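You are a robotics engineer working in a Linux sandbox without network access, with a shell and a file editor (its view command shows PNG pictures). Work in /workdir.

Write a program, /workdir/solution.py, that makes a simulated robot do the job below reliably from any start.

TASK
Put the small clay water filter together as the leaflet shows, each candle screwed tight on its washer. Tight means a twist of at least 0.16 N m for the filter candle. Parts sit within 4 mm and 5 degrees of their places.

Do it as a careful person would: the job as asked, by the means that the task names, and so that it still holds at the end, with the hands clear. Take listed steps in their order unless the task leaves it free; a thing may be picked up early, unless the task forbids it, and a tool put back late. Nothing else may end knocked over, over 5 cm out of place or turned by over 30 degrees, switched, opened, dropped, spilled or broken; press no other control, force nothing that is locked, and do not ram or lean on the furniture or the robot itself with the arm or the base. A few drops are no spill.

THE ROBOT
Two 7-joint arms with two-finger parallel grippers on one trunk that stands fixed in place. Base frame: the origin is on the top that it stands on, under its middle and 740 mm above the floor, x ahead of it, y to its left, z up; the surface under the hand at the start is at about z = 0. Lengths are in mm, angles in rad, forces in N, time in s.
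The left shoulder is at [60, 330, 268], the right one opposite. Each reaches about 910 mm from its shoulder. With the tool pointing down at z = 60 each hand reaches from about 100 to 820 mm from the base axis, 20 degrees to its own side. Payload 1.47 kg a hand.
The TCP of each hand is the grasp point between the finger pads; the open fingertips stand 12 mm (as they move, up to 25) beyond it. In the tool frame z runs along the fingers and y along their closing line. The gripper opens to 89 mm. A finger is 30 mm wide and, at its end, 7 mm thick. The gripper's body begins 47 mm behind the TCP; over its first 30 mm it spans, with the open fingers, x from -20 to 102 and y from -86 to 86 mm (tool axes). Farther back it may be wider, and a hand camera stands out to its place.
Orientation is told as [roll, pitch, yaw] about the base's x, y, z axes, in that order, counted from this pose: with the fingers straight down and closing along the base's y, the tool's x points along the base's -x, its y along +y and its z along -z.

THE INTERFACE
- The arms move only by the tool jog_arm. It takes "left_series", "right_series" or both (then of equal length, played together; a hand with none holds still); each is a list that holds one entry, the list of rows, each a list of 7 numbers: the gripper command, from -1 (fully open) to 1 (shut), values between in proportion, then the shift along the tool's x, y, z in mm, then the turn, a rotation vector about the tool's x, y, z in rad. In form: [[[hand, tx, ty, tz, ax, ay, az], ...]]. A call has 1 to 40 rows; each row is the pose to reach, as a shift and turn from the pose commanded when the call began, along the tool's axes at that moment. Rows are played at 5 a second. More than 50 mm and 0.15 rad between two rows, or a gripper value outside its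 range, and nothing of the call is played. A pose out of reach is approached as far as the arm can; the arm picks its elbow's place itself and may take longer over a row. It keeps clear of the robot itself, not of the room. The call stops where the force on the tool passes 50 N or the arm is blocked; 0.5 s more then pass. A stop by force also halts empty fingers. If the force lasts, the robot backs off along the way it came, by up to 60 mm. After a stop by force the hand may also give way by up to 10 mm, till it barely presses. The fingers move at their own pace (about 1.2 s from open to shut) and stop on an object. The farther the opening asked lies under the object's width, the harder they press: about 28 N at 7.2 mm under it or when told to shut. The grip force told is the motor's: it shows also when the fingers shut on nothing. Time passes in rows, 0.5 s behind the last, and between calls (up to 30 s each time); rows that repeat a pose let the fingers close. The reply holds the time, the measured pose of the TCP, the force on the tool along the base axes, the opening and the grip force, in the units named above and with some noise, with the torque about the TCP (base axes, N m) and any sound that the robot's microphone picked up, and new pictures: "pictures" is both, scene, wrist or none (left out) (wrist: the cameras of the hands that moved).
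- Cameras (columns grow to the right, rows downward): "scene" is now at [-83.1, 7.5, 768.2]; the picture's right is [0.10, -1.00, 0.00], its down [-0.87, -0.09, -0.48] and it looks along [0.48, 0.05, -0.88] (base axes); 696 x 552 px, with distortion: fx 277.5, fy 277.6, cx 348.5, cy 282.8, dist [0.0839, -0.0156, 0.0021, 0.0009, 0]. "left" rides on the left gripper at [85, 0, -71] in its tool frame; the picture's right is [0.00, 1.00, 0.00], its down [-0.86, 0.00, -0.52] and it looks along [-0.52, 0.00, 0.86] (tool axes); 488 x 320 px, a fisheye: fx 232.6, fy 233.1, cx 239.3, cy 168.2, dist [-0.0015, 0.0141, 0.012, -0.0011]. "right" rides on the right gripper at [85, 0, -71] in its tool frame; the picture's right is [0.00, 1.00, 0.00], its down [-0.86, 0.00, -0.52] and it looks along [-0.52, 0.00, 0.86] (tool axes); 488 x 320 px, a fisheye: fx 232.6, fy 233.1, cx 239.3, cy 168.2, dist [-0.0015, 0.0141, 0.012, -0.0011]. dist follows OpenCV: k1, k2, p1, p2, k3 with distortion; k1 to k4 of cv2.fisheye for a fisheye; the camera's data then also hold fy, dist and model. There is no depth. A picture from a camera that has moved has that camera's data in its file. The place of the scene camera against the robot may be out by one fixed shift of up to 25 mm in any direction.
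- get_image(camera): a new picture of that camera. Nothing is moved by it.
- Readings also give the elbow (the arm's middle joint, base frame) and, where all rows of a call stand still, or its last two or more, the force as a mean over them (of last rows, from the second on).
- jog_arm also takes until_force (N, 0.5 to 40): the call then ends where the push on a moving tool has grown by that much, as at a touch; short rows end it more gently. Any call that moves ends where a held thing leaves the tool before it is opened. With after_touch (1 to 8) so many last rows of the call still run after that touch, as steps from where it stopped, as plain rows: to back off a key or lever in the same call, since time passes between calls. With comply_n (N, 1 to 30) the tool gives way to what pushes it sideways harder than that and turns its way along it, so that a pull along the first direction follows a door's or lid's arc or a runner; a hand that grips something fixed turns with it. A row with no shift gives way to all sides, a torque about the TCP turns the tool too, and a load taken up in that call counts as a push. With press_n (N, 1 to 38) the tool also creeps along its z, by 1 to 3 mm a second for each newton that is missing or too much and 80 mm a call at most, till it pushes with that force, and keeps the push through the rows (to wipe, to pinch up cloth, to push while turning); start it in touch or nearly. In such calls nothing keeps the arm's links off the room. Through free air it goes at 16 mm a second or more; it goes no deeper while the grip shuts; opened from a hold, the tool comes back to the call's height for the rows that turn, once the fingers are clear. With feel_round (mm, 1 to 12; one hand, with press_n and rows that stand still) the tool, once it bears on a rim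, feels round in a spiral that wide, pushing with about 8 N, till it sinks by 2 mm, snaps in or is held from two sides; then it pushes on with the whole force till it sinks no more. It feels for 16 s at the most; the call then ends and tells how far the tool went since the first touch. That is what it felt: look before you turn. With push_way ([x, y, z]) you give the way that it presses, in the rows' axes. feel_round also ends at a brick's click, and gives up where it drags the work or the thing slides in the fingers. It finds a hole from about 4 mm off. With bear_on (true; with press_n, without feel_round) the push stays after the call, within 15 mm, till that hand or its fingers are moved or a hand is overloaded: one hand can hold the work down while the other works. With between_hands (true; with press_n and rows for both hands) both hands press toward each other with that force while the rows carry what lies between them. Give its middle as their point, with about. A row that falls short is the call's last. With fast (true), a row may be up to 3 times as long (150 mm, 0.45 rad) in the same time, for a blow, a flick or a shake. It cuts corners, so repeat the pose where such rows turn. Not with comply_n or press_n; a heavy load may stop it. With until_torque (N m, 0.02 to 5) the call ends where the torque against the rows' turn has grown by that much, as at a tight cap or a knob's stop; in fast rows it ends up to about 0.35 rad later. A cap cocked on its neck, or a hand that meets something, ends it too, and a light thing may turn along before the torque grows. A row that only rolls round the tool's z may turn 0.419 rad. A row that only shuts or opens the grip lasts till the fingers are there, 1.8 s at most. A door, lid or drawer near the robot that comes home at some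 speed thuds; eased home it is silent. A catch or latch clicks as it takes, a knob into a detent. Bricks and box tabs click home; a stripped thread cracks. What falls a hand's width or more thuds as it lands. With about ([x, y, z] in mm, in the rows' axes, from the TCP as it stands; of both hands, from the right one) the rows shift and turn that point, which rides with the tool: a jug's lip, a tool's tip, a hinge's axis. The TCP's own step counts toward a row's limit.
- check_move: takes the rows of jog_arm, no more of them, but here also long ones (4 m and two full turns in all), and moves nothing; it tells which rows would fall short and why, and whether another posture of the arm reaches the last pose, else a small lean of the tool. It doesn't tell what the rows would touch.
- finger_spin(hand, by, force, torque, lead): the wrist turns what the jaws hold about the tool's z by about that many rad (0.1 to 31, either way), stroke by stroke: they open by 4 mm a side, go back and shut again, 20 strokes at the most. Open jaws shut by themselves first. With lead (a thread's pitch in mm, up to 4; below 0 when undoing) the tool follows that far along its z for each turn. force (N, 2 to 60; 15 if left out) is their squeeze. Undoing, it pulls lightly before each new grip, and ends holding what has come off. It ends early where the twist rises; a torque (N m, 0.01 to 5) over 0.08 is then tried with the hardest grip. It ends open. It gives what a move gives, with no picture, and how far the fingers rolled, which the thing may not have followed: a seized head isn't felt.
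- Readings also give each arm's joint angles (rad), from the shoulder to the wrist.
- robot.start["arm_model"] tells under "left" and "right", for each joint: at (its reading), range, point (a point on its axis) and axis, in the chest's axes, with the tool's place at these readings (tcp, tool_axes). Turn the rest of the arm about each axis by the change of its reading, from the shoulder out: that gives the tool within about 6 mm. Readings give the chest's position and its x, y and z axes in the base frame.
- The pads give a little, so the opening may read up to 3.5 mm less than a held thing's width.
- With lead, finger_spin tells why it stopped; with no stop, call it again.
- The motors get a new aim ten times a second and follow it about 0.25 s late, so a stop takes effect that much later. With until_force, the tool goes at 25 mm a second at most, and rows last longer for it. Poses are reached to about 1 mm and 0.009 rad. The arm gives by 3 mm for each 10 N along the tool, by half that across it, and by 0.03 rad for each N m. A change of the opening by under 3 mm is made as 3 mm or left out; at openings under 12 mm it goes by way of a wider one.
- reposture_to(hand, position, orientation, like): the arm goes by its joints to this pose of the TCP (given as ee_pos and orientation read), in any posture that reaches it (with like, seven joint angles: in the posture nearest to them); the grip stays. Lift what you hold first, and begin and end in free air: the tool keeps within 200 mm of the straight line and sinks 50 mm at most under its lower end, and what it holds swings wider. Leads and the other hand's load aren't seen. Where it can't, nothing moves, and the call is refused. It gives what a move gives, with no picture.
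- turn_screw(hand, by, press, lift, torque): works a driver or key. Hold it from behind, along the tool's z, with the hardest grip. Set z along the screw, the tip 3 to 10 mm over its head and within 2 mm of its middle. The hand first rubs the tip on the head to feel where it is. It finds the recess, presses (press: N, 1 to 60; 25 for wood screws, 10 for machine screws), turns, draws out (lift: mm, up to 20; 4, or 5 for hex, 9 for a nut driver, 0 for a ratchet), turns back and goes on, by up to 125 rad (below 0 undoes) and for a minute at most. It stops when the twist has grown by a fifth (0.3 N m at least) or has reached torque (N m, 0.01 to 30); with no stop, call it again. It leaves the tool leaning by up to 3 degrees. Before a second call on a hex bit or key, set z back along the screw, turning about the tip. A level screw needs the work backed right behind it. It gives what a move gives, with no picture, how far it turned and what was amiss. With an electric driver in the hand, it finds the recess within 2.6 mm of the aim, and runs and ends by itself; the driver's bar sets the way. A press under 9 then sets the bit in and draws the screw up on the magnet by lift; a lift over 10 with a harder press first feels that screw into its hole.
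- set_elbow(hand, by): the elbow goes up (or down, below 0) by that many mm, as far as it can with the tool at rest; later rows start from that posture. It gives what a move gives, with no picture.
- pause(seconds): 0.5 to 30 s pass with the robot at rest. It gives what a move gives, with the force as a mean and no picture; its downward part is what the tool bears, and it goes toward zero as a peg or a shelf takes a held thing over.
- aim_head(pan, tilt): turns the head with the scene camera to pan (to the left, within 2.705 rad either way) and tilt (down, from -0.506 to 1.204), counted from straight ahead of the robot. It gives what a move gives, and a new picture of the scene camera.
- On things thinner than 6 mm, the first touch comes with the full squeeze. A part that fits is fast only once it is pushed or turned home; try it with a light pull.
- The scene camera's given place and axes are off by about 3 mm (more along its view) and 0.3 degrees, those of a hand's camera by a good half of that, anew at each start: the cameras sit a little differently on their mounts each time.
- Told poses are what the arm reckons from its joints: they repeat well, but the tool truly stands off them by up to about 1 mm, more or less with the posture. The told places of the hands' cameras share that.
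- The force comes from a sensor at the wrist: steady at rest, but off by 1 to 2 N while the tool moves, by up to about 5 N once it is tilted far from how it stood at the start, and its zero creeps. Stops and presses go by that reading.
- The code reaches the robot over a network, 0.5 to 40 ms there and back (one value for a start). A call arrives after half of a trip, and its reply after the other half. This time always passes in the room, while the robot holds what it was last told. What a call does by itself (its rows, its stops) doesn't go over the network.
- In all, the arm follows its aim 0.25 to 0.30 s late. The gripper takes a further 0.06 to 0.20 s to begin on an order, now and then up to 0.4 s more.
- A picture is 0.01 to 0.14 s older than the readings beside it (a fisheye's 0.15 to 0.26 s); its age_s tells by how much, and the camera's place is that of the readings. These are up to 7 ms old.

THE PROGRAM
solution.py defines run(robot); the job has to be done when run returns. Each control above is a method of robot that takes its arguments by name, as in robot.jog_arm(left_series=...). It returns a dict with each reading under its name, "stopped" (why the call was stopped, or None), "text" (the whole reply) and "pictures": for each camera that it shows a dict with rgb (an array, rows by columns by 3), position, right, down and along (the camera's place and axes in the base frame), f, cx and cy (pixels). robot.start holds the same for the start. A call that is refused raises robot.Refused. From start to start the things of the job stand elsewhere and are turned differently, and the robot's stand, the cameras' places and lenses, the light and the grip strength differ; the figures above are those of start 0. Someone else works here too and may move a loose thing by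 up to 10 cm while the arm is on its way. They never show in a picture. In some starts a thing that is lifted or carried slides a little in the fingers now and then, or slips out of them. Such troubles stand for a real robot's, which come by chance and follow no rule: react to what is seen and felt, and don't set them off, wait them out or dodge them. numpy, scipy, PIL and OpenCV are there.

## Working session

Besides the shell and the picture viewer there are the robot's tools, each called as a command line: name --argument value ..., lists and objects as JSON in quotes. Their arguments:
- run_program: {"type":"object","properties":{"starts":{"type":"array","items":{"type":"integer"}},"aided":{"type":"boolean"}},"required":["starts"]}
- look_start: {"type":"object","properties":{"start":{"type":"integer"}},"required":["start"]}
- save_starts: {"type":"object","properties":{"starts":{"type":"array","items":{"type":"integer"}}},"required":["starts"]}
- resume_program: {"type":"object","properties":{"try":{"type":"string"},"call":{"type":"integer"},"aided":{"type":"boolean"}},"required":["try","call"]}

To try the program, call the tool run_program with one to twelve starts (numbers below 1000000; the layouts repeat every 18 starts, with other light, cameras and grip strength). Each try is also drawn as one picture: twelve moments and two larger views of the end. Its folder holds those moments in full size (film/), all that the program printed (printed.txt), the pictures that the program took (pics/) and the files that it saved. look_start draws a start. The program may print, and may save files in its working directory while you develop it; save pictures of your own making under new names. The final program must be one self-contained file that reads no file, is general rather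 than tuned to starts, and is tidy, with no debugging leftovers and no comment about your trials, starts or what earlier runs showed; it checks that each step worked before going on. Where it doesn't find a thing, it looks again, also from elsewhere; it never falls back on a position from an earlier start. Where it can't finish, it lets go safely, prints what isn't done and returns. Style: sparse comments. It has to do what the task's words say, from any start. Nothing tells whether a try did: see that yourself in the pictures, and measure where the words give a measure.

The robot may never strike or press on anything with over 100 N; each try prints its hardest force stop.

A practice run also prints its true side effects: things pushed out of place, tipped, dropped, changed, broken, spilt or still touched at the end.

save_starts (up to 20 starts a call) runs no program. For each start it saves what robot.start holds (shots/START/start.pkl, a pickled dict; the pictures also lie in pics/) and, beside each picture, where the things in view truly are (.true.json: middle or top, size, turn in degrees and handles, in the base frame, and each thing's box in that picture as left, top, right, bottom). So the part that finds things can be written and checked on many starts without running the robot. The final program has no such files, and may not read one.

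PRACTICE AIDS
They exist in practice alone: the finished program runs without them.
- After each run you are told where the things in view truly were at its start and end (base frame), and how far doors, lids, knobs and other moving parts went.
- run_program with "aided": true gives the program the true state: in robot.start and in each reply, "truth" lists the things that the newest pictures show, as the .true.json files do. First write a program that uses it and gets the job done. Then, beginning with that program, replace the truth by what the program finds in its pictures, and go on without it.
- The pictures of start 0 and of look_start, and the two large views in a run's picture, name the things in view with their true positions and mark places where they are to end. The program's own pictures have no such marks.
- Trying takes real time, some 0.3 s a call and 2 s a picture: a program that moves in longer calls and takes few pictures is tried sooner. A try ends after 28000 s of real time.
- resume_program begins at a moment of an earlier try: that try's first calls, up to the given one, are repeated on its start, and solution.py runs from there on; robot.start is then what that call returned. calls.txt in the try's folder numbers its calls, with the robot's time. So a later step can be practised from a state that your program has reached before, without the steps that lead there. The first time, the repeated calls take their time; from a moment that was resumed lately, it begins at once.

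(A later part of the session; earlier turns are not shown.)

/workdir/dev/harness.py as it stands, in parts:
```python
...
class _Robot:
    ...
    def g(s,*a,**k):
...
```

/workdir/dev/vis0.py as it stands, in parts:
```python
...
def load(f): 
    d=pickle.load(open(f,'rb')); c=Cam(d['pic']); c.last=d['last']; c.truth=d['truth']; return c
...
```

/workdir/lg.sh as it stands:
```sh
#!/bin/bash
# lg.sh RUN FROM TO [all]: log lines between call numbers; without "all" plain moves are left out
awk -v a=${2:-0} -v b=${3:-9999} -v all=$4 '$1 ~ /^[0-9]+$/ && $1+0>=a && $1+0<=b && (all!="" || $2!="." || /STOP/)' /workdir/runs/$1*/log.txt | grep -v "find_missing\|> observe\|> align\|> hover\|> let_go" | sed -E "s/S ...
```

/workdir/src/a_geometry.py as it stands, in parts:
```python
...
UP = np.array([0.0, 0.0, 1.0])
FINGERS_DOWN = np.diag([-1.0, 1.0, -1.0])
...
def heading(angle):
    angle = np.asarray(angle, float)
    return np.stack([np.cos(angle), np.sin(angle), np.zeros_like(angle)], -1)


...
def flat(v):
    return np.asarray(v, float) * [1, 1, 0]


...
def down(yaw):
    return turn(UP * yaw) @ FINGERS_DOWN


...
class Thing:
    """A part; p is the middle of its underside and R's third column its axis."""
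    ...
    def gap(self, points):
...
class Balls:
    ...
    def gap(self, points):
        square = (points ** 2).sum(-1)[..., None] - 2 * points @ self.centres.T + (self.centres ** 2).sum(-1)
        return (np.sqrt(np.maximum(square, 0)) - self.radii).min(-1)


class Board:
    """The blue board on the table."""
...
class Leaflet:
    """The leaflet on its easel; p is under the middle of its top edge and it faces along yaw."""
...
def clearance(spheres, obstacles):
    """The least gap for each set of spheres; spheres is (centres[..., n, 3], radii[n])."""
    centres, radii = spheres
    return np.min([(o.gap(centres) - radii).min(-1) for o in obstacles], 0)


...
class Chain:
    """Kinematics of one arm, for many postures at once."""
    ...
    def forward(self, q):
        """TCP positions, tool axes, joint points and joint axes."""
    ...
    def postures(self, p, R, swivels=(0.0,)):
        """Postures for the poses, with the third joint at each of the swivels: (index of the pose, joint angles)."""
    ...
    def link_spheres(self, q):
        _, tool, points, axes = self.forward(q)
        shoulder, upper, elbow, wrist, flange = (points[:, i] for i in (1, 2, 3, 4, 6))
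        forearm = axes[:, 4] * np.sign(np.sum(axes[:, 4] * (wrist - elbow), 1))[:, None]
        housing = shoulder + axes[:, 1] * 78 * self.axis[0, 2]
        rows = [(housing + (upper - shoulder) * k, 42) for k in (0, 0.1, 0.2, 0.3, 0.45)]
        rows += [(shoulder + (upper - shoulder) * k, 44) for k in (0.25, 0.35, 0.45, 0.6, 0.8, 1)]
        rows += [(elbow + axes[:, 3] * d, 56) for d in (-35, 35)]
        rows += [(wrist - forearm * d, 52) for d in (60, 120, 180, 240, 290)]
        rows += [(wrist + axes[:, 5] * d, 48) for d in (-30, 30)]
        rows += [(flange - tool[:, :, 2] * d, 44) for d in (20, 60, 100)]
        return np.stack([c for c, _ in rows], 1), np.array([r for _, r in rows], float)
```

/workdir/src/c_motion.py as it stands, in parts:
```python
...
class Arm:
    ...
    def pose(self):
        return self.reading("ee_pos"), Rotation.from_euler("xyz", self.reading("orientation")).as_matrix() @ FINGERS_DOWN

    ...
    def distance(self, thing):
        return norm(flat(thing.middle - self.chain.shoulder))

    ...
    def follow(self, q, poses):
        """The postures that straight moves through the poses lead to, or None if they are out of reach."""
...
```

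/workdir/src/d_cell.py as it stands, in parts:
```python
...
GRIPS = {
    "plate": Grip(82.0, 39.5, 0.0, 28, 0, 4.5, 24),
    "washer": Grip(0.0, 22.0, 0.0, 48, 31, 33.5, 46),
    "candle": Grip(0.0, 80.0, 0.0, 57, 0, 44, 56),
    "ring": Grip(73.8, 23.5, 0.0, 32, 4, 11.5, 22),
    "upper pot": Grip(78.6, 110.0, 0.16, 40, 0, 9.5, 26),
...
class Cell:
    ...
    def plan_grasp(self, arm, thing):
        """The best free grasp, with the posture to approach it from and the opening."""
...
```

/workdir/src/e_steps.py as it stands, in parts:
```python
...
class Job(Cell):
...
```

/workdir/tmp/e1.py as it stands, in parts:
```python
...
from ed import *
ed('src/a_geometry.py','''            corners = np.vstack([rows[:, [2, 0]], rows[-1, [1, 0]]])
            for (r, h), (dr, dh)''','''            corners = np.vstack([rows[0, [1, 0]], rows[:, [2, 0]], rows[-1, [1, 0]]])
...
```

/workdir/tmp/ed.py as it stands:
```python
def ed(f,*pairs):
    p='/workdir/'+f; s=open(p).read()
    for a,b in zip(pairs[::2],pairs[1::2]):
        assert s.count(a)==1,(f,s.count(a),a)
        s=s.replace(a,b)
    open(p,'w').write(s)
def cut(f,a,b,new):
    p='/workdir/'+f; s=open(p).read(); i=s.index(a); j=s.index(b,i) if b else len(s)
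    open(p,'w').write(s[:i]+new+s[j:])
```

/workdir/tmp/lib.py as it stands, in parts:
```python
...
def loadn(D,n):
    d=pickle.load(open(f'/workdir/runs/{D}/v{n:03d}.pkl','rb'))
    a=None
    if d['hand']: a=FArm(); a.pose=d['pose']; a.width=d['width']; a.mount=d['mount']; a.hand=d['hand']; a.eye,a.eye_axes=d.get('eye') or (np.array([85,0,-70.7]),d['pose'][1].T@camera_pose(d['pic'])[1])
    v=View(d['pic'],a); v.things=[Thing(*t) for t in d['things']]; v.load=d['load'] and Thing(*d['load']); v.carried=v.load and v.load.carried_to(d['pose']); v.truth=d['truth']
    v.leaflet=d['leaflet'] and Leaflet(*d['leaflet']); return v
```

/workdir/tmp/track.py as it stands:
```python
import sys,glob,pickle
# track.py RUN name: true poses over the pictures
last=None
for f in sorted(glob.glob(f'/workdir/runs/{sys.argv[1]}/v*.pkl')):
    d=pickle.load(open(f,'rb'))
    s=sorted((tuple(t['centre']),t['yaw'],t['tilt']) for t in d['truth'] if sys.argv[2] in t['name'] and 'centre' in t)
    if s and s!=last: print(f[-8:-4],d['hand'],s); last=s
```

run_program --starts '[37,22,43,44,46,47,30,34]' --aided true

```text
start 37: the program ran to its end; ended at 895 s after 510 calls; force stops 0; side effects: none; picture: runs/040_start37/film.png
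truly, at the start (base frame, mm): candle plate middle [117.0, -145.0, 27.0], turned 45.0 degrees; rubber washer middle [197.0, -327.0, 21.0], turned 45.0 degrees; rubber washer middle [236.0, -287.0, 21.0], turned 45.0 degrees; rubber washer middle [276.0, -247.0, 21.0], turned 45.0 degrees; sealing ring middle [325.0, -134.0, 23.0], turned 45.0 degrees; upper clay pot middle [598.0, 336.0, 71.0], turned 45.0 degrees; clay lid middle [587.0, 127.0, 35.0], turned 45.0 degrees; filter candle middle [740.0, 291.0, 34.0], turned -76.0 degrees; filter candle middle [835.0, 286.0, 22.0], turned 50.0 degrees; filter candle middle [240.0, 22.0, 34.0], turned -107.0 degrees; lower clay pot middle [393.0, 59.0, 85.0], turned 45.0 degrees; filter board middle [407.0, 46.0, 10.0], turned 45.0 degrees
truly, at the end (base frame, mm): candle plate middle [371.0, 82.0, 164.0], turned -76.0 degrees; upper clay pot middle [371.0, 81.0, 225.0], turned 61.0 degrees; clay lid middle [371.0, 81.0, 299.0], turned 75.0 degrees; filter leaflet middle [421.0, 469.0, 133.0], turned 45.0 degrees
The filter is put together.

start 22: the program ran to its end; ended at 938 s after 528 calls; force stops 0; side effects: none; picture: runs/040_start22/film.png
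truly, at the start (base frame, mm): candle plate middle [117.0, -145.0, 27.0], turned 45.0 degrees; rubber washer middle [197.0, -327.0, 21.0], turned 45.0 degrees; rubber washer middle [236.0, -287.0, 21.0], turned 45.0 degrees; rubber washer middle [276.0, -247.0, 21.0], turned 45.0 degrees; sealing ring middle [325.0, -134.0, 23.0], turned 45.0 degrees; upper clay pot middle [660.0, 408.0, 71.0], turned -47.0 degrees; clay lid middle [587.0, 127.0, 35.0], turned 45.0 degrees; filter candle middle [797.0, 211.0, 34.0], turned 33.0 degrees; filter candle middle [765.0, 277.0, 34.0], turned 117.0 degrees; filter candle middle [457.0, 199.0, 34.0], turned -123.0 degrees; lower clay pot middle [393.0, 59.0, 85.0], turned 45.0 degrees; filter board middle [407.0, 46.0, 10.0], turned 45.0 degrees; filter leaflet middle [417.0, 445.0, 133.0], turned 45.0 degrees
truly, at the end (base frame, mm): candle plate middle [371.0, 82.0, 164.0], turned -75.0 degrees; upper clay pot middle [372.0, 82.0, 225.0], turned -76.0 degrees; clay lid middle [372.0, 81.0, 299.0], turned 105.0 degrees; filter leaflet middle [417.0, 445.0, 133.0], turned 45.0 degrees
The filter is put together.

start 43: the program ran to its end; ended at 907 s after 536 calls; force stops 0; side effects: none; picture: runs/040_start43/film.png
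truly, at the start (base frame, mm): candle plate middle [117.0, -145.0, 27.0], turned 45.0 degrees; rubber washer middle [197.0, -327.0, 21.0], turned 45.0 degrees; rubber washer middle [236.0, -287.0, 21.0], turned 45.0 degrees; rubber washer middle [276.0, -247.0, 21.0], turned 45.0 degrees; sealing ring middle [325.0, -134.0, 23.0], turned 45.0 degrees; upper clay pot middle [677.0, 377.0, 71.0], turned -138.0 degrees; clay lid middle [587.0, 127.0, 35.0], turned 45.0 degrees; filter candle middle [832.0, 305.0, 22.0], turned -89.0 degrees; filter candle middle [732.0, 202.0, 34.0], turned -132.0 degrees; filter candle middle [505.0, 246.0, 34.0], turned 27.0 degrees; lower clay pot middle [393.0, 59.0, 85.0], turned 45.0 degrees; filter board middle [407.0, 46.0, 10.0], turned 45.0 degrees; filter leaflet middle [411.0, 445.0, 133.0], turned 45.0 degrees
truly, at the end (base frame, mm): candle plate middle [372.0, 82.0, 164.0], turned -75.0 degrees; upper clay pot middle [371.0, 83.0, 225.0], turned 13.0 degrees; clay lid middle [372.0, 81.0, 299.0], turned 75.0 degrees; filter leaflet middle [411.0, 445.0, 133.0], turned 45.0 degrees
the candle slipped out of the hand; trying again
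The filter is put together.

start 44: the program ran to its end; ended at 875 s after 511 calls; force stops 0; side effects: none; picture: runs/040_start44/film.png
truly, at the start (base frame, mm): candle plate middle [435.0, -170.0, 27.0], turned 90.0 degrees; rubber washer middle [620.0, -242.0, 21.0], turned 90.0 degrees; rubber washer middle [620.0, -186.0, 21.0], turned 90.0 degrees; rubber washer middle [620.0, -130.0, 21.0], turned 90.0 degrees; sealing ring middle [575.0, -15.0, 23.0], turned 90.0 degrees; upper clay pot middle [435.0, 510.0, 71.0], turned 90.0 degrees; clay lid middle [575.0, 355.0, 35.0], turned 90.0 degrees; filter candle middle [595.0, 536.0, 34.0], turned 41.0 degrees; filter candle middle [580.0, 721.0, 22.0], turned -40.0 degrees; filter candle middle [307.0, 167.0, 22.0], turned -11.0 degrees; lower clay pot middle [486.0, 170.0, 85.0], turned 90.0 degrees; filter leaflet middle [230.0, 460.0, 133.0], turned 90.0 degrees; filter board middle [505.0, 170.0, 10.0], turned 90.0 degrees
truly, at the end (base frame, mm): candle plate middle [456.0, 170.0, 164.0], turned 90.0 degrees; upper clay pot middle [456.0, 170.0, 225.0], turned 0.0 degrees; clay lid middle [456.0, 169.0, 299.0], turned 105.0 degrees; filter leaflet middle [232.0, 460.0, 133.0], turned 90.0 degrees
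The filter is put together.

start 46: the program ran to its end; ended at 917 s after 545 calls; force stops 0; side effects: none; picture: runs/040_start46/film.png
truly, at the start (base frame, mm): candle plate middle [375.0, -174.0, 27.0], turned 70.0 degrees; rubber washer middle [620.0, -242.0, 21.0], turned 90.0 degrees; rubber washer middle [620.0, -186.0, 21.0], turned 90.0 degrees; rubber washer middle [620.0, -130.0, 21.0], turned 90.0 degrees; sealing ring middle [575.0, -15.0, 23.0], turned 90.0 degrees; upper clay pot middle [435.0, 510.0, 71.0], turned 90.0 degrees; clay lid middle [575.0, 355.0, 35.0], turned 90.0 degrees; filter candle middle [648.0, 518.0, 34.0], turned -129.0 degrees; filter candle middle [558.0, 650.0, 27.0], turned 9.0 degrees; filter candle middle [432.0, 329.0, 34.0], turned 23.0 degrees; lower clay pot middle [486.0, 170.0, 85.0], turned 90.0 degrees; filter leaflet middle [222.0, 481.0, 133.0], turned 91.0 degrees; filter board middle [505.0, 170.0, 10.0], turned 90.0 degrees
truly, at the end (base frame, mm): candle plate middle [456.0, 170.0, 164.0], turned 92.0 degrees; upper clay pot middle [456.0, 169.0, 225.0], turned 90.0 degrees; clay lid middle [457.0, 169.0, 299.0], turned 60.0 degrees; filter leaflet middle [222.0, 481.0, 133.0], turned 91.0 degrees
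The filter is put together.

start 47: the program ran to its end; ended at 947 s after 567 calls; force stops 0; side effects: none; picture: runs/040_start47/film.png
truly, at the start (base frame, mm): candle plate middle [117.0, -145.0, 27.0], turned 45.0 degrees; rubber washer middle [197.0, -327.0, 21.0], turned 45.0 degrees; rubber washer middle [236.0, -287.0, 21.0], turned 45.0 degrees; rubber washer middle [276.0, -247.0, 21.0], turned 45.0 degrees; sealing ring middle [325.0, -134.0, 23.0], turned 45.0 degrees; upper clay pot middle [598.0, 336.0, 71.0], turned 45.0 degrees; clay lid middle [587.0, 127.0, 35.0], turned 45.0 degrees; filter candle middle [818.0, 237.0, 34.0], turned -85.0 degrees; filter candle middle [766.0, 359.0, 22.0], turned 31.0 degrees; filter candle middle [431.0, 226.0, 34.0], turned -146.0 degrees; lower clay pot middle [393.0, 59.0, 85.0], turned 45.0 degrees; filter board middle [407.0, 46.0, 10.0], turned 45.0 degrees; filter leaflet middle [413.0, 446.0, 133.0], turned 44.0 degrees
truly, at the end (base frame, mm): candle plate middle [372.0, 82.0, 164.0], turned -74.0 degrees; upper clay pot middle [371.0, 81.0, 225.0], turned -45.0 degrees; clay lid middle [371.0, 80.0, 299.0], turned -45.0 degrees; filter leaflet middle [413.0, 446.0, 133.0], turned 44.0 degrees
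the grasp missed the candle; trying again
The filter is put together.

start 30: the program ran to its end; ended at 1169 s after 715 calls; force stops 0; side effects: none; picture: runs/040_start30/film.png
truly, at the start (base frame, mm): candle plate middle [117.0, -145.0, 27.0], turned 45.0 degrees; rubber washer middle [197.0, -327.0, 21.0], turned 45.0 degrees; rubber washer middle [236.0, -287.0, 21.0], turned 45.0 degrees; rubber washer middle [276.0, -247.0, 21.0], turned 45.0 degrees; sealing ring middle [325.0, -134.0, 23.0], turned 45.0 degrees; upper clay pot middle [664.0, 333.0, 71.0], turned -124.0 degrees; clay lid middle [587.0, 127.0, 35.0], turned 45.0 degrees; filter candle middle [806.0, 217.0, 34.0], turned 21.0 degrees; filter candle middle [738.0, 154.0, 34.0], turned 18.0 degrees; filter candle middle [434.0, 212.0, 34.0], turned -36.0 degrees; lower clay pot middle [393.0, 59.0, 85.0], turned 45.0 degrees; filter board middle [407.0, 46.0, 10.0], turned 45.0 degrees
truly, at the end (base frame, mm): candle plate middle [373.0, 82.0, 164.0], turned -75.0 degrees; upper clay pot middle [373.0, 81.0, 225.0], turned -97.0 degrees; clay lid middle [372.0, 81.0, 299.0], turned 71.0 degrees; filter leaflet middle [441.0, 478.0, 133.0], turned 45.0 degrees
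the plate slipped out of the hand; trying again
the plate isn't where it was; trying again
the washer doesn't go onto its stud; trying again
The filter is put together.

start 34: the program ran to its end; ended at 981 s after 565 calls; force stops 0; side effects: none; picture: runs/040_start34/film.png
truly, at the start (base frame, mm): candle plate middle [385.0, -161.0, 27.0], turned -7.0 degrees; rubber washer middle [620.0, -242.0, 21.0], turned 90.0 degrees; rubber washer middle [620.0, -186.0, 21.0], turned 90.0 degrees; rubber washer middle [620.0, -130.0, 21.0], turned 90.0 degrees; sealing ring middle [575.0, -15.0, 23.0], turned 90.0 degrees; upper clay pot middle [435.0, 510.0, 71.0], turned 90.0 degrees; clay lid middle [575.0, 355.0, 35.0], turned 90.0 degrees; filter candle middle [628.0, 665.0, 22.0], turned -143.0 degrees; filter candle middle [569.0, 572.0, 34.0], turned -124.0 degrees; filter candle middle [423.0, 328.0, 34.0], turned -1.0 degrees; lower clay pot middle [486.0, 170.0, 85.0], turned 90.0 degrees; filter board middle [505.0, 170.0, 10.0], turned 90.0 degrees; filter leaflet middle [230.0, 460.0, 133.0], turned 90.0 degrees
truly, at the end (base frame, mm): candle plate middle [455.0, 171.0, 164.0], turned -30.0 degrees; upper clay pot middle [456.0, 170.0, 225.0], turned 135.0 degrees; clay lid middle [455.0, 170.0, 299.0], turned 60.0 degrees; filter leaflet middle [230.0, 460.0, 133.0], turned 90.0 degrees
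The filter is put together.
```

```bash
cd /workdir; cat tw.sh; ./tw.sh 040_start{37,22,43,44,46,47,30,34} | cut -c1-200; python tmp/track.py 040_start44 leaflet; for r in 040_start*; do :; done; for r in runs/040_*; do echo $r $(grep -c REFUSED $r/log.txt) $(grep -c 'hand_over' $r/log.txt) $(grep -c '> set_aside' $r/log.txt) $(grep -c '> take_hold' $r/log.txt) $(grep -c 'look_again' $r/log.txt) $(grep -c '> hunt' $r/log.txt) $(tail -1 $r/log.txt); done
```

```text
#!/bin/bash
for r in "$@"; do echo -n $r; awk '/> screw/{printf "\n  "} /= twisting/{printf "%s ",substr($4,1,length($4)-1)}' /workdir/runs/$r/log.txt; echo; done
040_start37
  -0.01 0.12 0.16 0.22 0.28 
  0.00 0.03 0.08 0.13 0.19 0.24 0.28 
  -0.01 0.08 0.11 0.18 0.22 0.29 
040_start22
  0.00 -0.02 0.14 0.19 0.25 0.29 
  0.00 0.07 0.13 0.16 0.24 0.21 0.26 
  0.00 0.11 0.14 0.14 0.24 0.31 
040_start43
  0.01 0.06 0.14 0.19 0.24 0.32 
  0.00 0.08 0.08 0.18 0.21 0.29 
  0.00 0.09 0.10 0.20 0.18 0.29 
040_start44
  0.00 0.04 0.16 0.17 0.24 0.26 
  0.01 0.09 0.12 0.14 0.22 0.26 0.30 
  0.03 0.13 0.18 0.19 0.27 0.31 
040_start46
  0.01 0.13 0.15 0.21 0.21 0.27 
  -0.01 0.06 0.07 0.12 0.20 0.18 0.25 
  0.02 0.09 0.02 0.13 0.18 0.26 0.33 
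040_start47
  -0.01 0.05 0.16 0.20 0.17 0.26 
  -0.01 0.07 0.13 0.18 0.23 0.23 0.21 0.24 0.30 
  -0.01 0.07 0.09 0.09 0.15 0.20 0.28 
040_start30
  -0.02 0.08 0.13 0.16 0.24 
  0.03 0.10 0.11 0.16 0.19 0.20 0.28 0.30 
  0.03 0.11 0.14 0.16 0.24 0.22 0.31 
040_start34
  -0.01 0.04 0.15 0.20 0.26 
  -0.02 0.05 0.15 0.20 0.25 
  0.01 0.16 0.17 0.21 0.26 0.32 
v000 None [((230.0, 460.0, 133.0), 90.0, 0)]
v057 right [((232.0, 460.0, 133.0), 90.0, 0)]
runs/040_start22 0 3 1 1 0 1 528 #### end cpu 47
runs/040_start30 0 3 3 1 0 2 715 #### end cpu 64
runs/040_start34 2 3 2 2 0 1 565 #### end cpu 54
runs/040_start37 4 3 0 1 0 1 510 #### end cpu 44
runs/040_start43 3 3 0 1 0 1 536 #### end cpu 49
runs/040_start44 0 3 1 1 0 1 511 #### end cpu 49
runs/040_start46 0 3 2 1 0 1 545 #### end cpu 52
runs/040_start47 2 3 1 2 0 1 567 #### end cpu 52
```

```bash
cd /workdir && grep '####\| ! ' runs/040_start30/log.txt | cut -c1-120; grep ' ! ' runs/040_start47/log.txt runs/040_start43/log.txt| cut -c1-140
```

```text
   0 #### step 0 call 0 cpu 0
  60 #### step 1 call 60 cpu 11
 103 #### step 2 call 103 cpu 15
 116  ! observe Failed the plate slipped out of the hand
 116 ! place_plate Failed the plate slipped out of the hand
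 126   ! observe Lost the plate isn't where it was
 126  ! pick Lost the plate isn't where it was
 126 ! place_plate Lost the plate isn't where it was
 203 #### step 3 call 203 cpu 28
 279 ! place_washer Askew the washer doesn't go onto its stud
 328 #### step 4 call 328 cpu 32
 355 #### step 5 call 355 cpu 35
 355   ! approach Blocked the right hand has no free way in
 355   ! approach Blocked the right hand has no free way in
 355  ! pick Blocked the right hand can't get at the washer
 384 #### step 6 call 384 cpu 38
 457 #### step 7 call 457 cpu 42
 527 #### step 8 call 527 cpu 46
 597 #### step 9 call 597 cpu 50
 615 #### step 10 call 615 cpu 53
 652 #### step 11 call 652 cpu 57
 684 #### step 12 call 684 cpu 60
 715 #### end cpu 64
runs/040_start47/log.txt:  73  ! pick Failed the grasp missed the candle
runs/040_start47/log.txt:  73 ! secure_candles Failed the grasp missed the candle
runs/040_start47/log.txt: 191   ! approach Blocked the right hand has no free way in
runs/040_start47/log.txt: 191   ! approach Blocked the right hand has no free way in
runs/040_start47/log.txt: 191  ! pick Blocked the right hand can't get at the washer
runs/040_start43/log.txt: 146   ! approach Blocked the right hand has no free way in
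runs/040_start43/log.txt: 146   ! approach Blocked the right hand has no free way in
runs/040_start43/log.txt: 146  ! pick Blocked the right hand can't get at the washer
runs/040_start43/log.txt: 186  ! pick Failed the candle slipped out of the hand
runs/040_start43/log.txt: 186 ! mount_candle Failed the candle slipped out of the hand
```

```bash
cd /workdir && python - <<'E'
import glob,pickle
for f in sorted(glob.glob('/workdir/runs/040_start44/v*.pkl'))[50:59]:
    d=pickle.load(open(f,'rb'))
    print(f[-8:-4],d['hand'],d['pose'][0].round(),[(t['centre']) for t in d['truth'] if 'leaf' in t['name']],d['leaflet'] and (d['leaflet'][0].round(),round(d['leaflet'][1],2)))
E
grep -n 'v5[3-7]' runs/040_start44/log.txt | cut -c1-150; awk '$2=="." && $3!="REFUSED"' runs/040_start44/log.txt | python -c "
import sys,re
for l in sys.stdin:
    m=re.search(r'F \[(.*?)\]',l); n=int(l.split()[0])
    f=[float(x) for x in m.group(1).split()]
    if 290<n<400 and (sum(x*x for x in f))**.5>3.5: print(re.sub(' +',' ',l)[:130].strip())
" | head -30
```

```text
v050 right [413. -73. 121.] [[230.0, 460.0, 133.0]] (array([174., 463.,  -0.]), np.float64(-0.03))
v051 right [440. -27. 299.] [[230.0, 460.0, 133.0]] (array([174., 463.,  -0.]), np.float64(-0.03))
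v052 left [422. 158. 277.] [[230.0, 460.0, 133.0]] (array([174., 463.,  -0.]), np.float64(-0.03))
v053 left [460. 213. 357.] [[230.0, 460.0, 133.0]] (array([174., 463.,  -0.]), np.float64(-0.03))
v054 left [554. 673. 254.] [[230.0, 460.0, 133.0]] (array([174., 463.,  -0.]), np.float64(-0.03))
v055 left [589. 733. 108.] [[230.0, 460.0, 133.0]] (array([174., 463.,  -0.]), np.float64(-0.03))
v056 left [440.  27. 300.] [] (array([174., 463.,  -0.]), np.float64(-0.03))
v057 right [420.  60. 289.] [[232.0, 460.0, 133.0]] (array([174., 463.,  -0.]), np.float64(-0.03))
v058 right [414. 155. 358.] [[232.0, 460.0, 133.0]] (array([174., 463.,  -0.]), np.float64(-0.03))
314: 280  = check_load q0.64/0.64 v53 mid [ 0.3  0.4 34.7] axis [  0.6  -0.6 -57.3] err[0.7 0.5 0.1] tt0 ty-145.0
315: 280  = measure True q0.93 [v52,v53] <plate [456.7 171.7 164. ] tilt 0.0> err[-0.3  0.7  0. ] tt0 ty117.0 yaw -33.0 [1, 2]
372: 329    = measure True q0.94 [v54] <candle [579.4 722.1  22.6] tilt 90.0> err[-0.6  1.1  0.6] tt90 ty-40.0
375: 332   = measure True q0.94 [v54,v55] <candle [579.3 721.8  23.2] tilt 90.0> err[-0.7  0.8  1.2] tt90 ty-40.0
384: 340   = check_load q0.79/0.79 v56 mid [-16.   -0.   11.1] axis [-57.3  -0.1  -0.9] err[0.3 0.9 1.4] tt45 ty-32.0
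393: 349  = measure True q0.91 [v57] <plate [453.7 170.1 164. ] tilt 0.0> err[-0.3  0.1  0. ] tt0 ty109.0 yaw -41.1 [2]
399: 353  = measure True q0.95 [v57,v58] <plate [453.7 170.2 164. ] tilt 0.0> err[-0.3  0.2  0. ] tt0 ty109.0 yaw -41.3 [2]
317 . jog l t552 [460.1 212.2 246.7] w 43.3 g 23.5 F [ 4.1 -0.4 0.4] Mz 0.28 q7 -1.16
319 . jog l t554 [460.1 212.4 247.1] w 43.3 g 23.1 F [ 4.7 -1.2 0.5] Mz 0.33 q7 -1.20
321 . jog l t556 [461. 212.5 247.3] w 43.3 g 23.2 F [ 5.7 -1.2 0.7] Mz 0.36 q7 -1.24
342 . jog r t589 [440. -16.6 328.3] w 65.5 g 0.1 F [3.5 1.2 0.1] Mz 0.36 q7 -1.57 {'until_force': 4}
384 . jog r t698 [413.8 158.8 247.4] w 43.3 g 23.6 F [2.9 3.9 0. ] Mz 0.33 q7 1.92
386 . jog r t700 [413.9 159.4 247.7] w 43.3 g 23.4 F [1.8 4.2 0.1] Mz 0.38 q7 1.95
```

```bash
cd /workdir && W=170 ./lg.sh 040_start30 103 290 | grep -v 'approach\|twisting\|ease_out' | awk '!/jog l|jog r/ || NR<30' | head -70
```

```text
 103 #### step 2 call 103 cpu 15
 103 > place_plate
 104 > pick R <plate [118.4 -143.5 27.] tilt 0.0>
 108 = measure True q0.95 [v23] <plate [117.6 -145. 26.7] tilt 0.0> err[0.6 -0. -0.3] tt0 ty45.0 yaw 14.9 [0, 1, 2]
 111 = measure True q0.98 [v23,v24] <plate [117.1 -144.9 26.1] tilt 0.1> err[0.1 0.1 -0.9] tt0 ty45.0 yaw 14.9 [0, 1, 2]
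 116 . rep r t166 [218.4 8.5 232.8] w 0.0 g 20.9 F [0.4 -0.5 0.6] Mz 0.04 q7 -1.08 STOP stopped (right hand): the held thing left the tool; the commanded pose 
 116 ! observe Failed the plate slipped out of the hand
 116 ! place_plate Failed the plate slipped out of the hand
 116 > recover the plate slipped out of the hand 1
 116 > place_plate
 116 > pick R <plate [152.4 -37.5 27.] tilt 0.0>
 120 = measure False q0.21 [v25] <plate [152.4 -37.5 27.] tilt 0.0> err[9.4 48.5 -18.] tt17 ty42.0 yaw 0.0 []
 120 = measure False q0.21 [v25] <plate [152.4 -37.5 27.] tilt 0.0> err[9.4 48.5 -18.] tt17 ty42.0 yaw 0.0 []
 126 ! observe Lost the plate isn't where it was
 126 ! pick Lost the plate isn't where it was
 126 ! place_plate Lost the plate isn't where it was
 126 > recover the plate isn't where it was 2
 126 > place_plate
 126 > hunt [plate]
 175 > pick R <plate [142.8 -84.7 41.6] tilt 15.8>
 179 = measure True q0.90 [v42] <plate [143.5 -85.8 42.3] tilt 15.7> err[0.5 0.2 -2.7] tt17 ty42.0 yaw 10.2 [0, 1, 2]
 182 = measure True q0.93 [v42,v43] <plate [142.8 -85.8 43.1] tilt 16.1> err[-0.2 0.2 -1.9] tt17 ty42.0 yaw 10.2 [0, 1, 2]
 190 = measure True q0.94 [v44] <lower pot [371.1 82.3 84.7] tilt 0.2> err[-0. 1.4 -0.3] tt0 ty45.0
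 193 = check_load q0.87/0.87 v45 mid [-1.1 -81.5 22.8] axis [4.6 0. -57.1] err[-0. 1. 0.2] tt5 ty-38.0
 195 . jog r t268 [423.5 19.1 187.4] w 4.4 g 26.7 F [0.2 0.5 0.8] Mz 0.01 q7 0.07 force': 3} STOP 10
 195 = lower True off [1. 0.3 1.]
 203 = measure True q0.97 [v46,v47] <plate [372. 83.3 163.3] tilt 0.2> err[0. 1.3 -0.7] tt0 ty-38.0 yaw -68.4 [0, 1, 2]
 203 #### step 3 call 203 cpu 28
 203 > place_washer 0
 203 > pick R <washer [276.6 -246.1 21.] tilt 0.0>
 208 = measure True q0.93 [v48] <washer [277.3 -247.3 21.1] tilt 0.0> err[1.3 -0.3 0.1] tt0 ty45.0
 211 = measure True q0.97 [v48,v49] <washer [276.9 -247.1 21.7] tilt 0.0> err[0.9 -0.1 0.7] tt0 ty45.0
 219 = measure True q0.93 [v50] <plate [372.2 83. 164.] tilt 0.0> err[0.2 1. 0.] tt0 ty-38.0 yaw -68.3 [0, 1, 2]
 222 = check_load q0.86/0.86 v51 mid [3. 0.2 17.6] axis [-10. -7. -56.] err[-0.5 1.5 1.] tt8 ty105.0
 222 = measure True q0.92 [v50,v51] <plate [372. 83. 164.] tilt 0.0> err[0. 1. 0.] tt0 ty-38.0 yaw -68.3 [0, 1, 2]
 225 = lower False off [0.1 0.4 9.5]
 227 = lower False off [1.4 0.8 15.3]
 229 = lower False off [1. 2. 15.5]
 231 = lower False off [-0.8 1.7 14.8]
 233 = lower False off [-1.1 0.9 14.5]
 235 = lower False off [-0.9 -0.6 9.6]
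 237 = lower False off [0.5 -0.1 15.6]
 241 = lower False off [-0.2 -0.3 15.3]
 243 = lower False off [0.5 -0.6 16.2]
 245 = lower False off [0.6 0.7 16.3]
 247 = lower False off [-1.6 0.8 9.8]
 249 = lower False off [-1.4 -0.4 9.9]
 251 = lower False off [-1.7 -1.5 13.8]
 253 = lower False off [0. -2.1 16.6]
 255 = lower False off [1.6 0.5 17.4]
 257 = lower False off [2. 0.7 17.5]
 259 = lower False off [0.1 1.5 17.2]
 261 = lower False off [-1.6 1.6 16.1]
 263 = lower False off [-3. 1.4 16.]
 265 = lower False off [-2.4 0.2 14.2]
 267 = lower False off [-2.4 -0.9 10.]
 269 = lower False off [-2.4 -1.9 13.6]
 271 = lower False off [-1.3 -2.9 15.8]
 273 = lower False off [0.5 -3.4 17.3]
 275 = lower False off [0.8 -2.2 17.2]
 277 = lower False off [1.9 -1. 17.5]
 279 ! place_washer Askew the washer doesn't go onto its stud
 279 > recover the washer doesn't go onto its stud 1
 279 > set_aside R
 283 = check_load q0.71/0.71 v52 mid [2.7 0.1 16.] axis [-8.9 -12.5 -55.2] err[0.1 0.3 0.7] tt13 ty120.0
 285 = lower True off [0.1 0.2 12.6]
 287 > place_washer 0
 287 > pick R <washer [139.7 -97.4 26.6] tilt 0.2>
```

```bash
cd /workdir && W=190 ./lg.sh 040_start44 324 349 all | grep -v 'twisting\|ease_out' | cut -c1-150; grep -n 'hand_over' -A3 runs/040_start44/log.txt | sed -n '11,15p' | cut -c1-200; ls runs/040_start44/film
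```

```text
 324 . jog l t560 [458.9 213.1 296.8] w 55.8 g 0.2 F [0.5 0.4 0.6] Mz -0.01 q7 -1.24 
 324 #### step 8 call 324 cpu 33
 324 > mount_candle 2
 324 > pick L <candle [581.2 720.8 22.5] tilt 90.0>
 324 = approach [591. 732.5 33.5] z[0. 0. -10.] x[-6.5 -7.6 -0.] cost 0.0 q[-0.6 0.8 0. 1.2 -0. 1.1 -2.9]
 325 . jog l t561 [458.9 213. 296.5] w 55.8 g 0.0 F [0.3 0.4 0.5] Mz 0.0 q7 -1.24 
 326 . rep l t564 [544.4 414. 407.8] w 55.8 g 0.0 F [0.2 0.5 0.6] Mz -0.02 q7 -0.34 
 327 . rep l t566 [553.5 673.3 254.3] w 55.8 g 0.0 F [0. 0.4 0.5] Mz -0.01 q7 0.56 
 329 = measure True q0.94 [v54] <candle [579.4 722.1 22.6] tilt 90.0> err[-0.6 1.1 0.6] tt90 ty-40.0
 329 = approach [589.3 733.7 33.6] z[0. 0. -10.] x[6.5 7.6 0.] cost 0.5 q[-0.7 0.8 0. 1.2 -0. 1.1 0.2]
 330 . rep l t569 [588.6 733.5 108.5] w 55.8 g 0.0 F [0.4 0.6 0.2] Mz 0.01 q7 0.23 
 332 = measure True q0.94 [v54,v55] <candle [579.3 721.8 23.2] tilt 90.0> err[-0.7 0.8 1.2] tt90 ty-40.0
 333 . jog l t571 [588.7 733. 78.2] w 55.8 g 0.1 F [0.4 0.7 0.6] Mz 0.0 q7 0.23 
 334 . jog l t574 [589.3 733.5 34.6] w 55.8 g 0.1 F [0.2 0.3 0.4] Mz 0.01 q7 0.23 force': 4} 
 335 . jog l t576 [589.1 733.2 34.6] w 43.7 g 23.5 F [-0.5 0.2 0.9] Mz 0.0 q7 0.23 
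 336 . jog l t578 [589.1 732.5 173.3] w 43.7 g 23.3 F [0.6 0.4 -0.8] Mz 0.01 q7 0.22 
 336 > hand_over L
 337 . rep l t581 [439.7 26.9 370.4] w 43.7 g 23.8 F [0.5 0.5 -0.7] Mz -0.05 q7 1.64 
 338 . rep l t582 [440.1 26.9 299.8] w 43.7 g 23.2 F [0.4 0.1 -1.] Mz -0.03 q7 1.49 
 340 = check_load q0.79/0.79 v56 mid [-16. -0. 11.1] axis [-57.3 -0.1 -0.9] err[0.3 0.9 1.4] tt45 ty-32.0
 340 = approach [440.4 -16.4 328.2] z[-0. 7. -7.1] x[0. 7.1 7.] cost 0.0 q[0.3 -0.3 0. 2.1 0.8 1.2 -1.5]
 341 . rep r t586 [440.2 -58.2 371.] w 65.5 g 0.2 F [3.2 1. 0.] Mz 0.33 q7 -1.55 
 342 . jog r t589 [440. -16.6 328.3] w 65.5 g 0.1 F [3.5 1.2 0.1] Mz 0.36 q7 -1.57 force': 4} 
 343 . jog r t591 [440. -16.7 328.8] w 44.1 g 23.4 F [3.2 0.9 0.5] Mz 0.36 q7 -1.57 
 344 . jog l t592 [440.3 27.1 300.] w 65.5 g 0.1 F [0.4 0.4 0.7] Mz -0.04 q7 1.49 
 345 . jog l t594 [439.9 69.3 342.7] w 65.5 g 0.0 F [0.3 0.3 0.3] Mz -0.03 q7 1.52 
 346 . rep l t596 [281. 424. 439.8] w 65.5 g 0.0 F [0.3 0.4 0.5] Mz 0.0 q7 0.01 
 347 . rep r t599 [419.8 59.3 289.] w 44.1 g 22.8 F [2.7 1. 0.1] Mz 0.21 q7 -1.20 
 349 = measure True q0.91 [v57] <plate [453.7 170.1 164.] tilt 0.0> err[-0.3 0.1 0.] tt0 ty109.0 yaw -41.1 [2]
 349 = approach [413.4 156. 255.2] z[0. 0. -10.] x[-10. 0. -0.] cost 0.0 q[0.9 0.5 0. 1. -0. 1.7 -2.2]
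381: 336  > hand_over L
382- 337     . rep l t581 [439.7  26.9 370.4] w 43.7 g 23.8 F [ 0.5  0.5 -0.7] Mz -0.05 q7 1.64   
383- 338     . rep l t582 [440.1  26.9 299.8] w 43.7 g 23.2 F [ 0.4  0.1 -1. ] Mz -0.03 q7 1.49   
384- 340   = check_load q0.79/0.79 v56 mid [-16.   -0.   11.1] axis [-57.3  -0.1  -0.9] err[0.3 0.9 1.4] tt45 ty-32.0
00_0s.png
01_33s.png
02_62s.png
03_106s.png
04_149s.png
05_210s.png
06_262s.png
07_370s.png
08_521s.png
09_687s.png
10_763s.png
11_875s.png
```

```bash
cd /workdir && cat > tmp/leaf.py <<'E'
import sys; sys.path.insert(0,'/workdir/tmp')
from lib import *
D='040_start44'; st=pickle.load(open(f'/workdir/runs/{D}/start.pkl','rb')); ch=Chain(st,'left')
a=loadn(D,55); b=loadn(D,56); L=Leaflet([176,460,0],0.0)
i,qa=ch.postures(a.pose[0]+UP*65,a.pose[1]); i,qb=ch.postures(b.pose[0]+UP*70,b.pose[1]); i,qc=ch.postures(*b.pose)
print(qa,qb,qc,sep='\n')
qa=qa[0]; qb=qb[np.abs(qb[:,6]-1.64).argmin()]; qc=qc[np.abs(qc[:,6]-1.49).argmin()]
for k in np.linspace(0,1,11):
    q=qa+(qb-qa)*k; c,r=ch.link_spheres(q); g=L.gap(c[0])-r
    print(round(k,1),q,ch.forward(q)[0][0].round(),'gap',g.min().round(),g.argmin())
i,q0=ch.postures(a.pose[0]-UP*74,a.pose[1]); c,r=ch.link_spheres(q0[0]); g=L.gap(c[0])-r; print(q0,g.min(),g.argmin())
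c,r=ch.link_spheres(qc); g=L.gap(c[0])-r; print(g.min(),g.argmin())
E
python tmp/leaf.py; sed -n '337,338p' runs/040_start44/calls.txt
```

```text
[[-0.65  0.75  0.    1.12 -0.01  1.27  0.22]]
[[ 0.39 -0.25  0.    2.11  0.82  1.09  1.64]
 [ 0.39 -0.25  0.    2.11  0.82  1.09  1.64]
 [ 0.39 -0.25  0.    2.11  0.82  1.09  1.64]
 [ 0.28  0.25  0.    1.51 -2.34 -1.23 -1.51]]
[[ 0.41 -0.2   0.    2.25  0.9   0.96  1.5 ]
 [ 0.41 -0.2   0.    2.25  0.9   0.96  1.5 ]
 [ 0.41 -0.2   0.    2.25  0.9   0.96  1.5 ]
 [ 0.26  0.26  0.    1.73 -2.27 -1.1  -1.7 ]]
0.0 [-0.65  0.75  0.    1.12 -0.01  1.27  0.22] [589. 733. 173.] gap 16.0 1
0.1 [-0.55  0.65  0.    1.21  0.08  1.25  0.36] [625. 654. 199.] gap 24.0 1
0.2 [-0.44  0.55  0.    1.31  0.16  1.24  0.5 ] [649. 571. 224.] gap 32.0 1
0.3 [-0.34  0.45  0.    1.41  0.24  1.22  0.65] [659. 488. 247.] gap 41.0 1
0.4 [-0.23  0.35  0.    1.51  0.33  1.2   0.79] [657. 405. 270.] gap 51.0 1
0.5 [-0.13  0.25  0.    1.61  0.41  1.18  0.93] [644. 326. 292.] gap 62.0 1
0.6 [-0.03  0.15  0.    1.71  0.49  1.16  1.07] [619. 251. 311.] gap 72.0 0
0.7 [0.08 0.05 0.   1.81 0.57 1.15 1.21] [585. 183. 329.] gap 80.0 0
0.8 [ 0.18 -0.05  0.    1.91  0.66  1.13  1.36] [543. 122. 345.] gap 88.0 0
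0.9 [ 0.29 -0.15  0.    2.01  0.74  1.11  1.5 ] [494.  70. 359.] gap 96.0 0
1.0 [ 0.39 -0.25  0.    2.11  0.82  1.09  1.64] [440.  27. 370.] gap 104.0 0
[[-0.65  0.9   0.    1.27 -0.01  0.97  0.22]] 9.113514816086571 2
105.2750247273828 0
337 581.1 s reposture_to
338 582.0 s reposture_to
```

View /workdir/runs/040_start44/film.png

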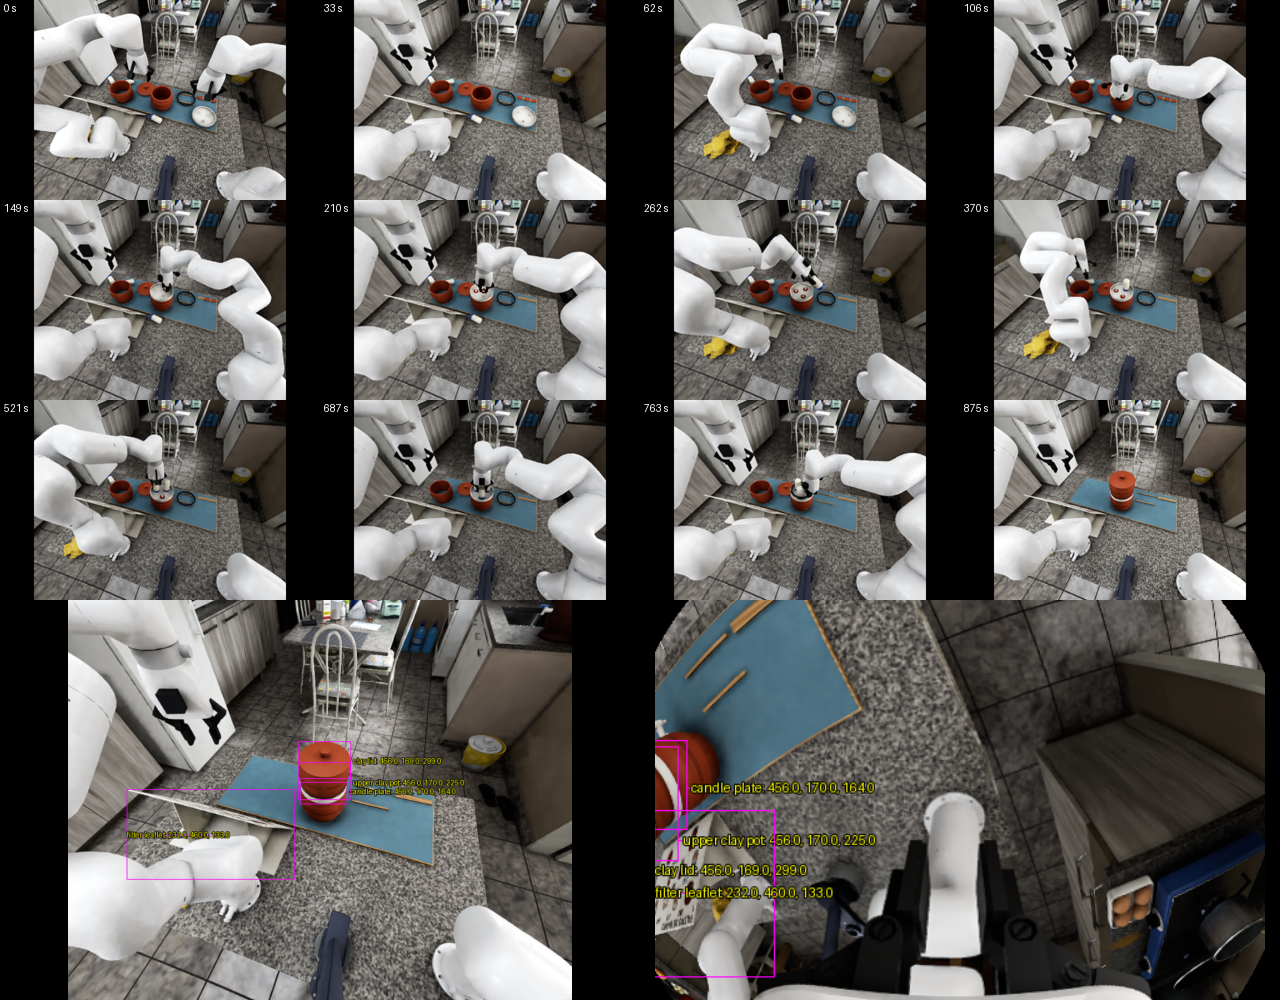

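```bash
cd /workdir && cat > tmp/feas.py <<'E'
import sys; sys.path.insert(0,'/workdir/tmp')
from lib import *
import re
seen={}
for D in sorted(glob.glob('/workdir/runs/0[34]*_start*')):
    n=int(D.split('start')[-1])%18
    if glob.glob(D+'/state2.pkl') and glob.glob(D+'/state1.pkl'): seen[n]=D
class R: pass
for n,D in sorted(seen.items()):
    r=R(); r.start=pickle.load(open(D+'/start.pkl','rb')); c=Job(r); d=pickle.load(open(D+'/state1.pkl','rb'))
    c.things=[Thing(*t) for t in d['things']]; c.board=Board(*d['board']); c.leaflet=d['leaflet'] and Leaflet(*d['leaflet']); c.tap=d['rest']['tap']; c.reply=dict(r.start)
    for a in c.arms:
        side=np.sign(a.chain.shoulder[1]); p=flat(a.chain.shoulder)+240*heading(side*.4)+UP*440; Rm=down(side*.4+np.pi)
        q=a.chain.postures(p,Rm)[1][0]; c.reply[a.hand+'_ee_pos']=p; c.reply[a.hand+'_orientation']=Rotation.from_matrix(Rm@FINGERS_DOWN).as_euler('xyz'); c.reply[a.hand+'_joint angles']=q; c.reply[a.hand+'_gripper_width']=56
    out=[]
    for t in c.things:
        if t.kind not in('candle','upper pot','lid'): continue
        for a in sorted(c.arms,key=lambda a:a.distance(t)):
            try:
                p,Rm,q,o=c.plan_grasp(a,t); path=a.follow(q,[(p,Rm)])
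                g=clearance(a.chain.link_spheres(path),[c.leaflet]).min()
                out.append(f'{t.kind[:3]}:{a.hand[0]} g{min(g,99):.0f} s{q[2]:.1f}'+('N' if o!=GRIPS[t.kind].opening else '')); break
            except Blocked: pass
        else: out.append(f'{t.kind[:3]}:BLOCKED')
    print(n,*out)
E
python tmp/feas.py; python - <<'E'
import sys; sys.path.insert(0,'/workdir/tmp')
from ed import ed
ed('src/a_geometry.py','rows = [(housing + (upper - shoulder) * k, 42) for k in (0, 0.1, 0.2, 0.3, 0.45)]','rows = [(housing + (upper - shoulder) * k, 44 + 45 * min(k, 0.2)) for k in (0, 0.1, 0.2, 0.3, 0.45)]')
E
echo; python tmp/feas.py
```

```text
0 upp:l g99 s0.0 lid:l g99 s0.0 can:l g76 s0.0 can:l g88 s0.0 can:l g99 s0.0
1 upp:l g99 s0.0 lid:l g99 s0.0 can:l g20 s0.0 can:l g99 s0.0 can:l g58 s0.0
2 upp:l g34 s0.0 lid:l g59 s0.0 can:l g67 s0.0 can:l g28 s0.0 can:l g15 s0.0
4 upp:l g99 s0.0 lid:l g99 s0.0 can:l g35 s0.0 can:l g99 s0.0 can:BLOCKED
5 upp:l g99 s0.0 lid:l g99 s0.0 can:l g26 s0.0 can:l g83 s0.0 can:l g87 s0.0
6 upp:l g63 s0.0 lid:l g99 s0.0 can:l g84 s0.0 can:l g45 s0.0 can:l g99 s0.0
7 upp:l g97 s0.0 lid:l g99 s0.0 can:l g51 s0.0 can:l g99 s0.0 can:l g24 s0.0
8 upp:l g38 s0.0 lid:l g56 s0.0 can:l g29 s0.0 can:l g25 s0.0 can:l g5 s0.0
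9 upp:l g99 s0.0 lid:l g99 s0.0 can:l g69 s0.0 can:l g31 s0.0 can:l g89 s0.0
10 upp:l g37 s0.0 lid:l g56 s0.0 can:l g23 s0.0 can:l g52 s0.0 can:l g11 s0.0
11 upp:l g99 s0.0 lid:l g99 s0.0 can:l g33 s0.0 can:l g70 s0.0 can:l g36 s0.0
12 upp:l g99 s0.0 lid:l g99 s0.0 can:l g84 s0.0 can:l g55 s0.0 can:l g99 s0.0
13 upp:l g36 s0.0 lid:l g54 s0.0 can:l g18 s0.0 can:l g18 s0.0 can:l g66 s0.0
14 upp:l g28 s0.0 lid:l g51 s0.0 can:l g5 s-0.5 can:l g26 s0.0 can:l g52 s0.0
15 upp:l g99 s0.0 lid:l g99 s0.0 can:l g48 s0.0 can:l g79 s0.0 can:l g99 s0.0
16 upp:l g39 s0.0 lid:l g57 s0.0 can:l g10 s0.0 can:l g27 s0.0 can:l g52 s0.0
17 upp:l g37 s0.0 lid:l g55 s0.0 can:l g20 s0.0 can:l g12 s0.0 can:l g65 s0.0

0 upp:l g99 s0.0 lid:l g99 s0.0 can:l g76 s0.0 can:l g88 s0.0 can:l g99 s0.0
1 upp:l g99 s0.0 lid:l g99 s0.0 can:l g20 s0.0 can:l g99 s0.0 can:l g58 s0.0
2 upp:l g31 s0.0 lid:l g50 s0.0 can:l g67 s0.0 can:l g19 s0.0 can:l g4 s0.0
4 upp:l g99 s0.0 lid:l g99 s0.0 can:l g35 s0.0 can:l g99 s0.0 can:BLOCKED
5 upp:l g99 s0.0 lid:l g99 s0.0 can:l g26 s0.0 can:l g83 s0.0 can:l g87 s0.0
6 upp:l g63 s0.0 lid:l g99 s0.0 can:l g84 s0.0 can:l g45 s0.0 can:l g99 s0.0
7 upp:l g97 s0.0 lid:l g99 s0.0 can:l g51 s0.0 can:l g99 s0.0 can:l g24 s0.0
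8 upp:l g36 s0.0 lid:l g47 s0.0 can:l g19 s0.0 can:l g25 s0.0 can:l g5 s-0.5
9 upp:l g99 s0.0 lid:l g99 s0.0 can:l g69 s0.0 can:l g31 s0.0 can:l g89 s0.0
10 upp:l g35 s0.0 lid:l g47 s0.0 can:l g12 s0.0 can:l g50 s0.0 can:l g5 s0.0
11 upp:l g99 s0.0 lid:l g99 s0.0 can:l g33 s0.0 can:l g70 s0.0 can:l g36 s0.0
12 upp:l g99 s0.0 lid:l g99 s0.0 can:l g84 s0.0 can:l g55 s0.0 can:l g99 s0.0
13 upp:l g34 s0.0 lid:l g46 s0.0 can:l g7 s0.0 can:l g12 s0.0 can:l g64 s0.0
14 upp:l g25 s0.0 lid:l g43 s0.0 can:BLOCKED can:l g15 s0.0 can:l g50 s0.0
15 upp:l g99 s0.0 lid:l g99 s0.0 can:l g48 s0.0 can:l g79 s0.0 can:l g99 s0.0
16 upp:l g37 s0.0 lid:l g48 s0.0 can:l g7 s-0.5 can:l g18 s0.0 can:l g50 s0.0
17 upp:l g35 s0.0 lid:l g47 s0.0 can:l g9 s0.0 can:l g6 s0.0 can:l g63 s0.0
```

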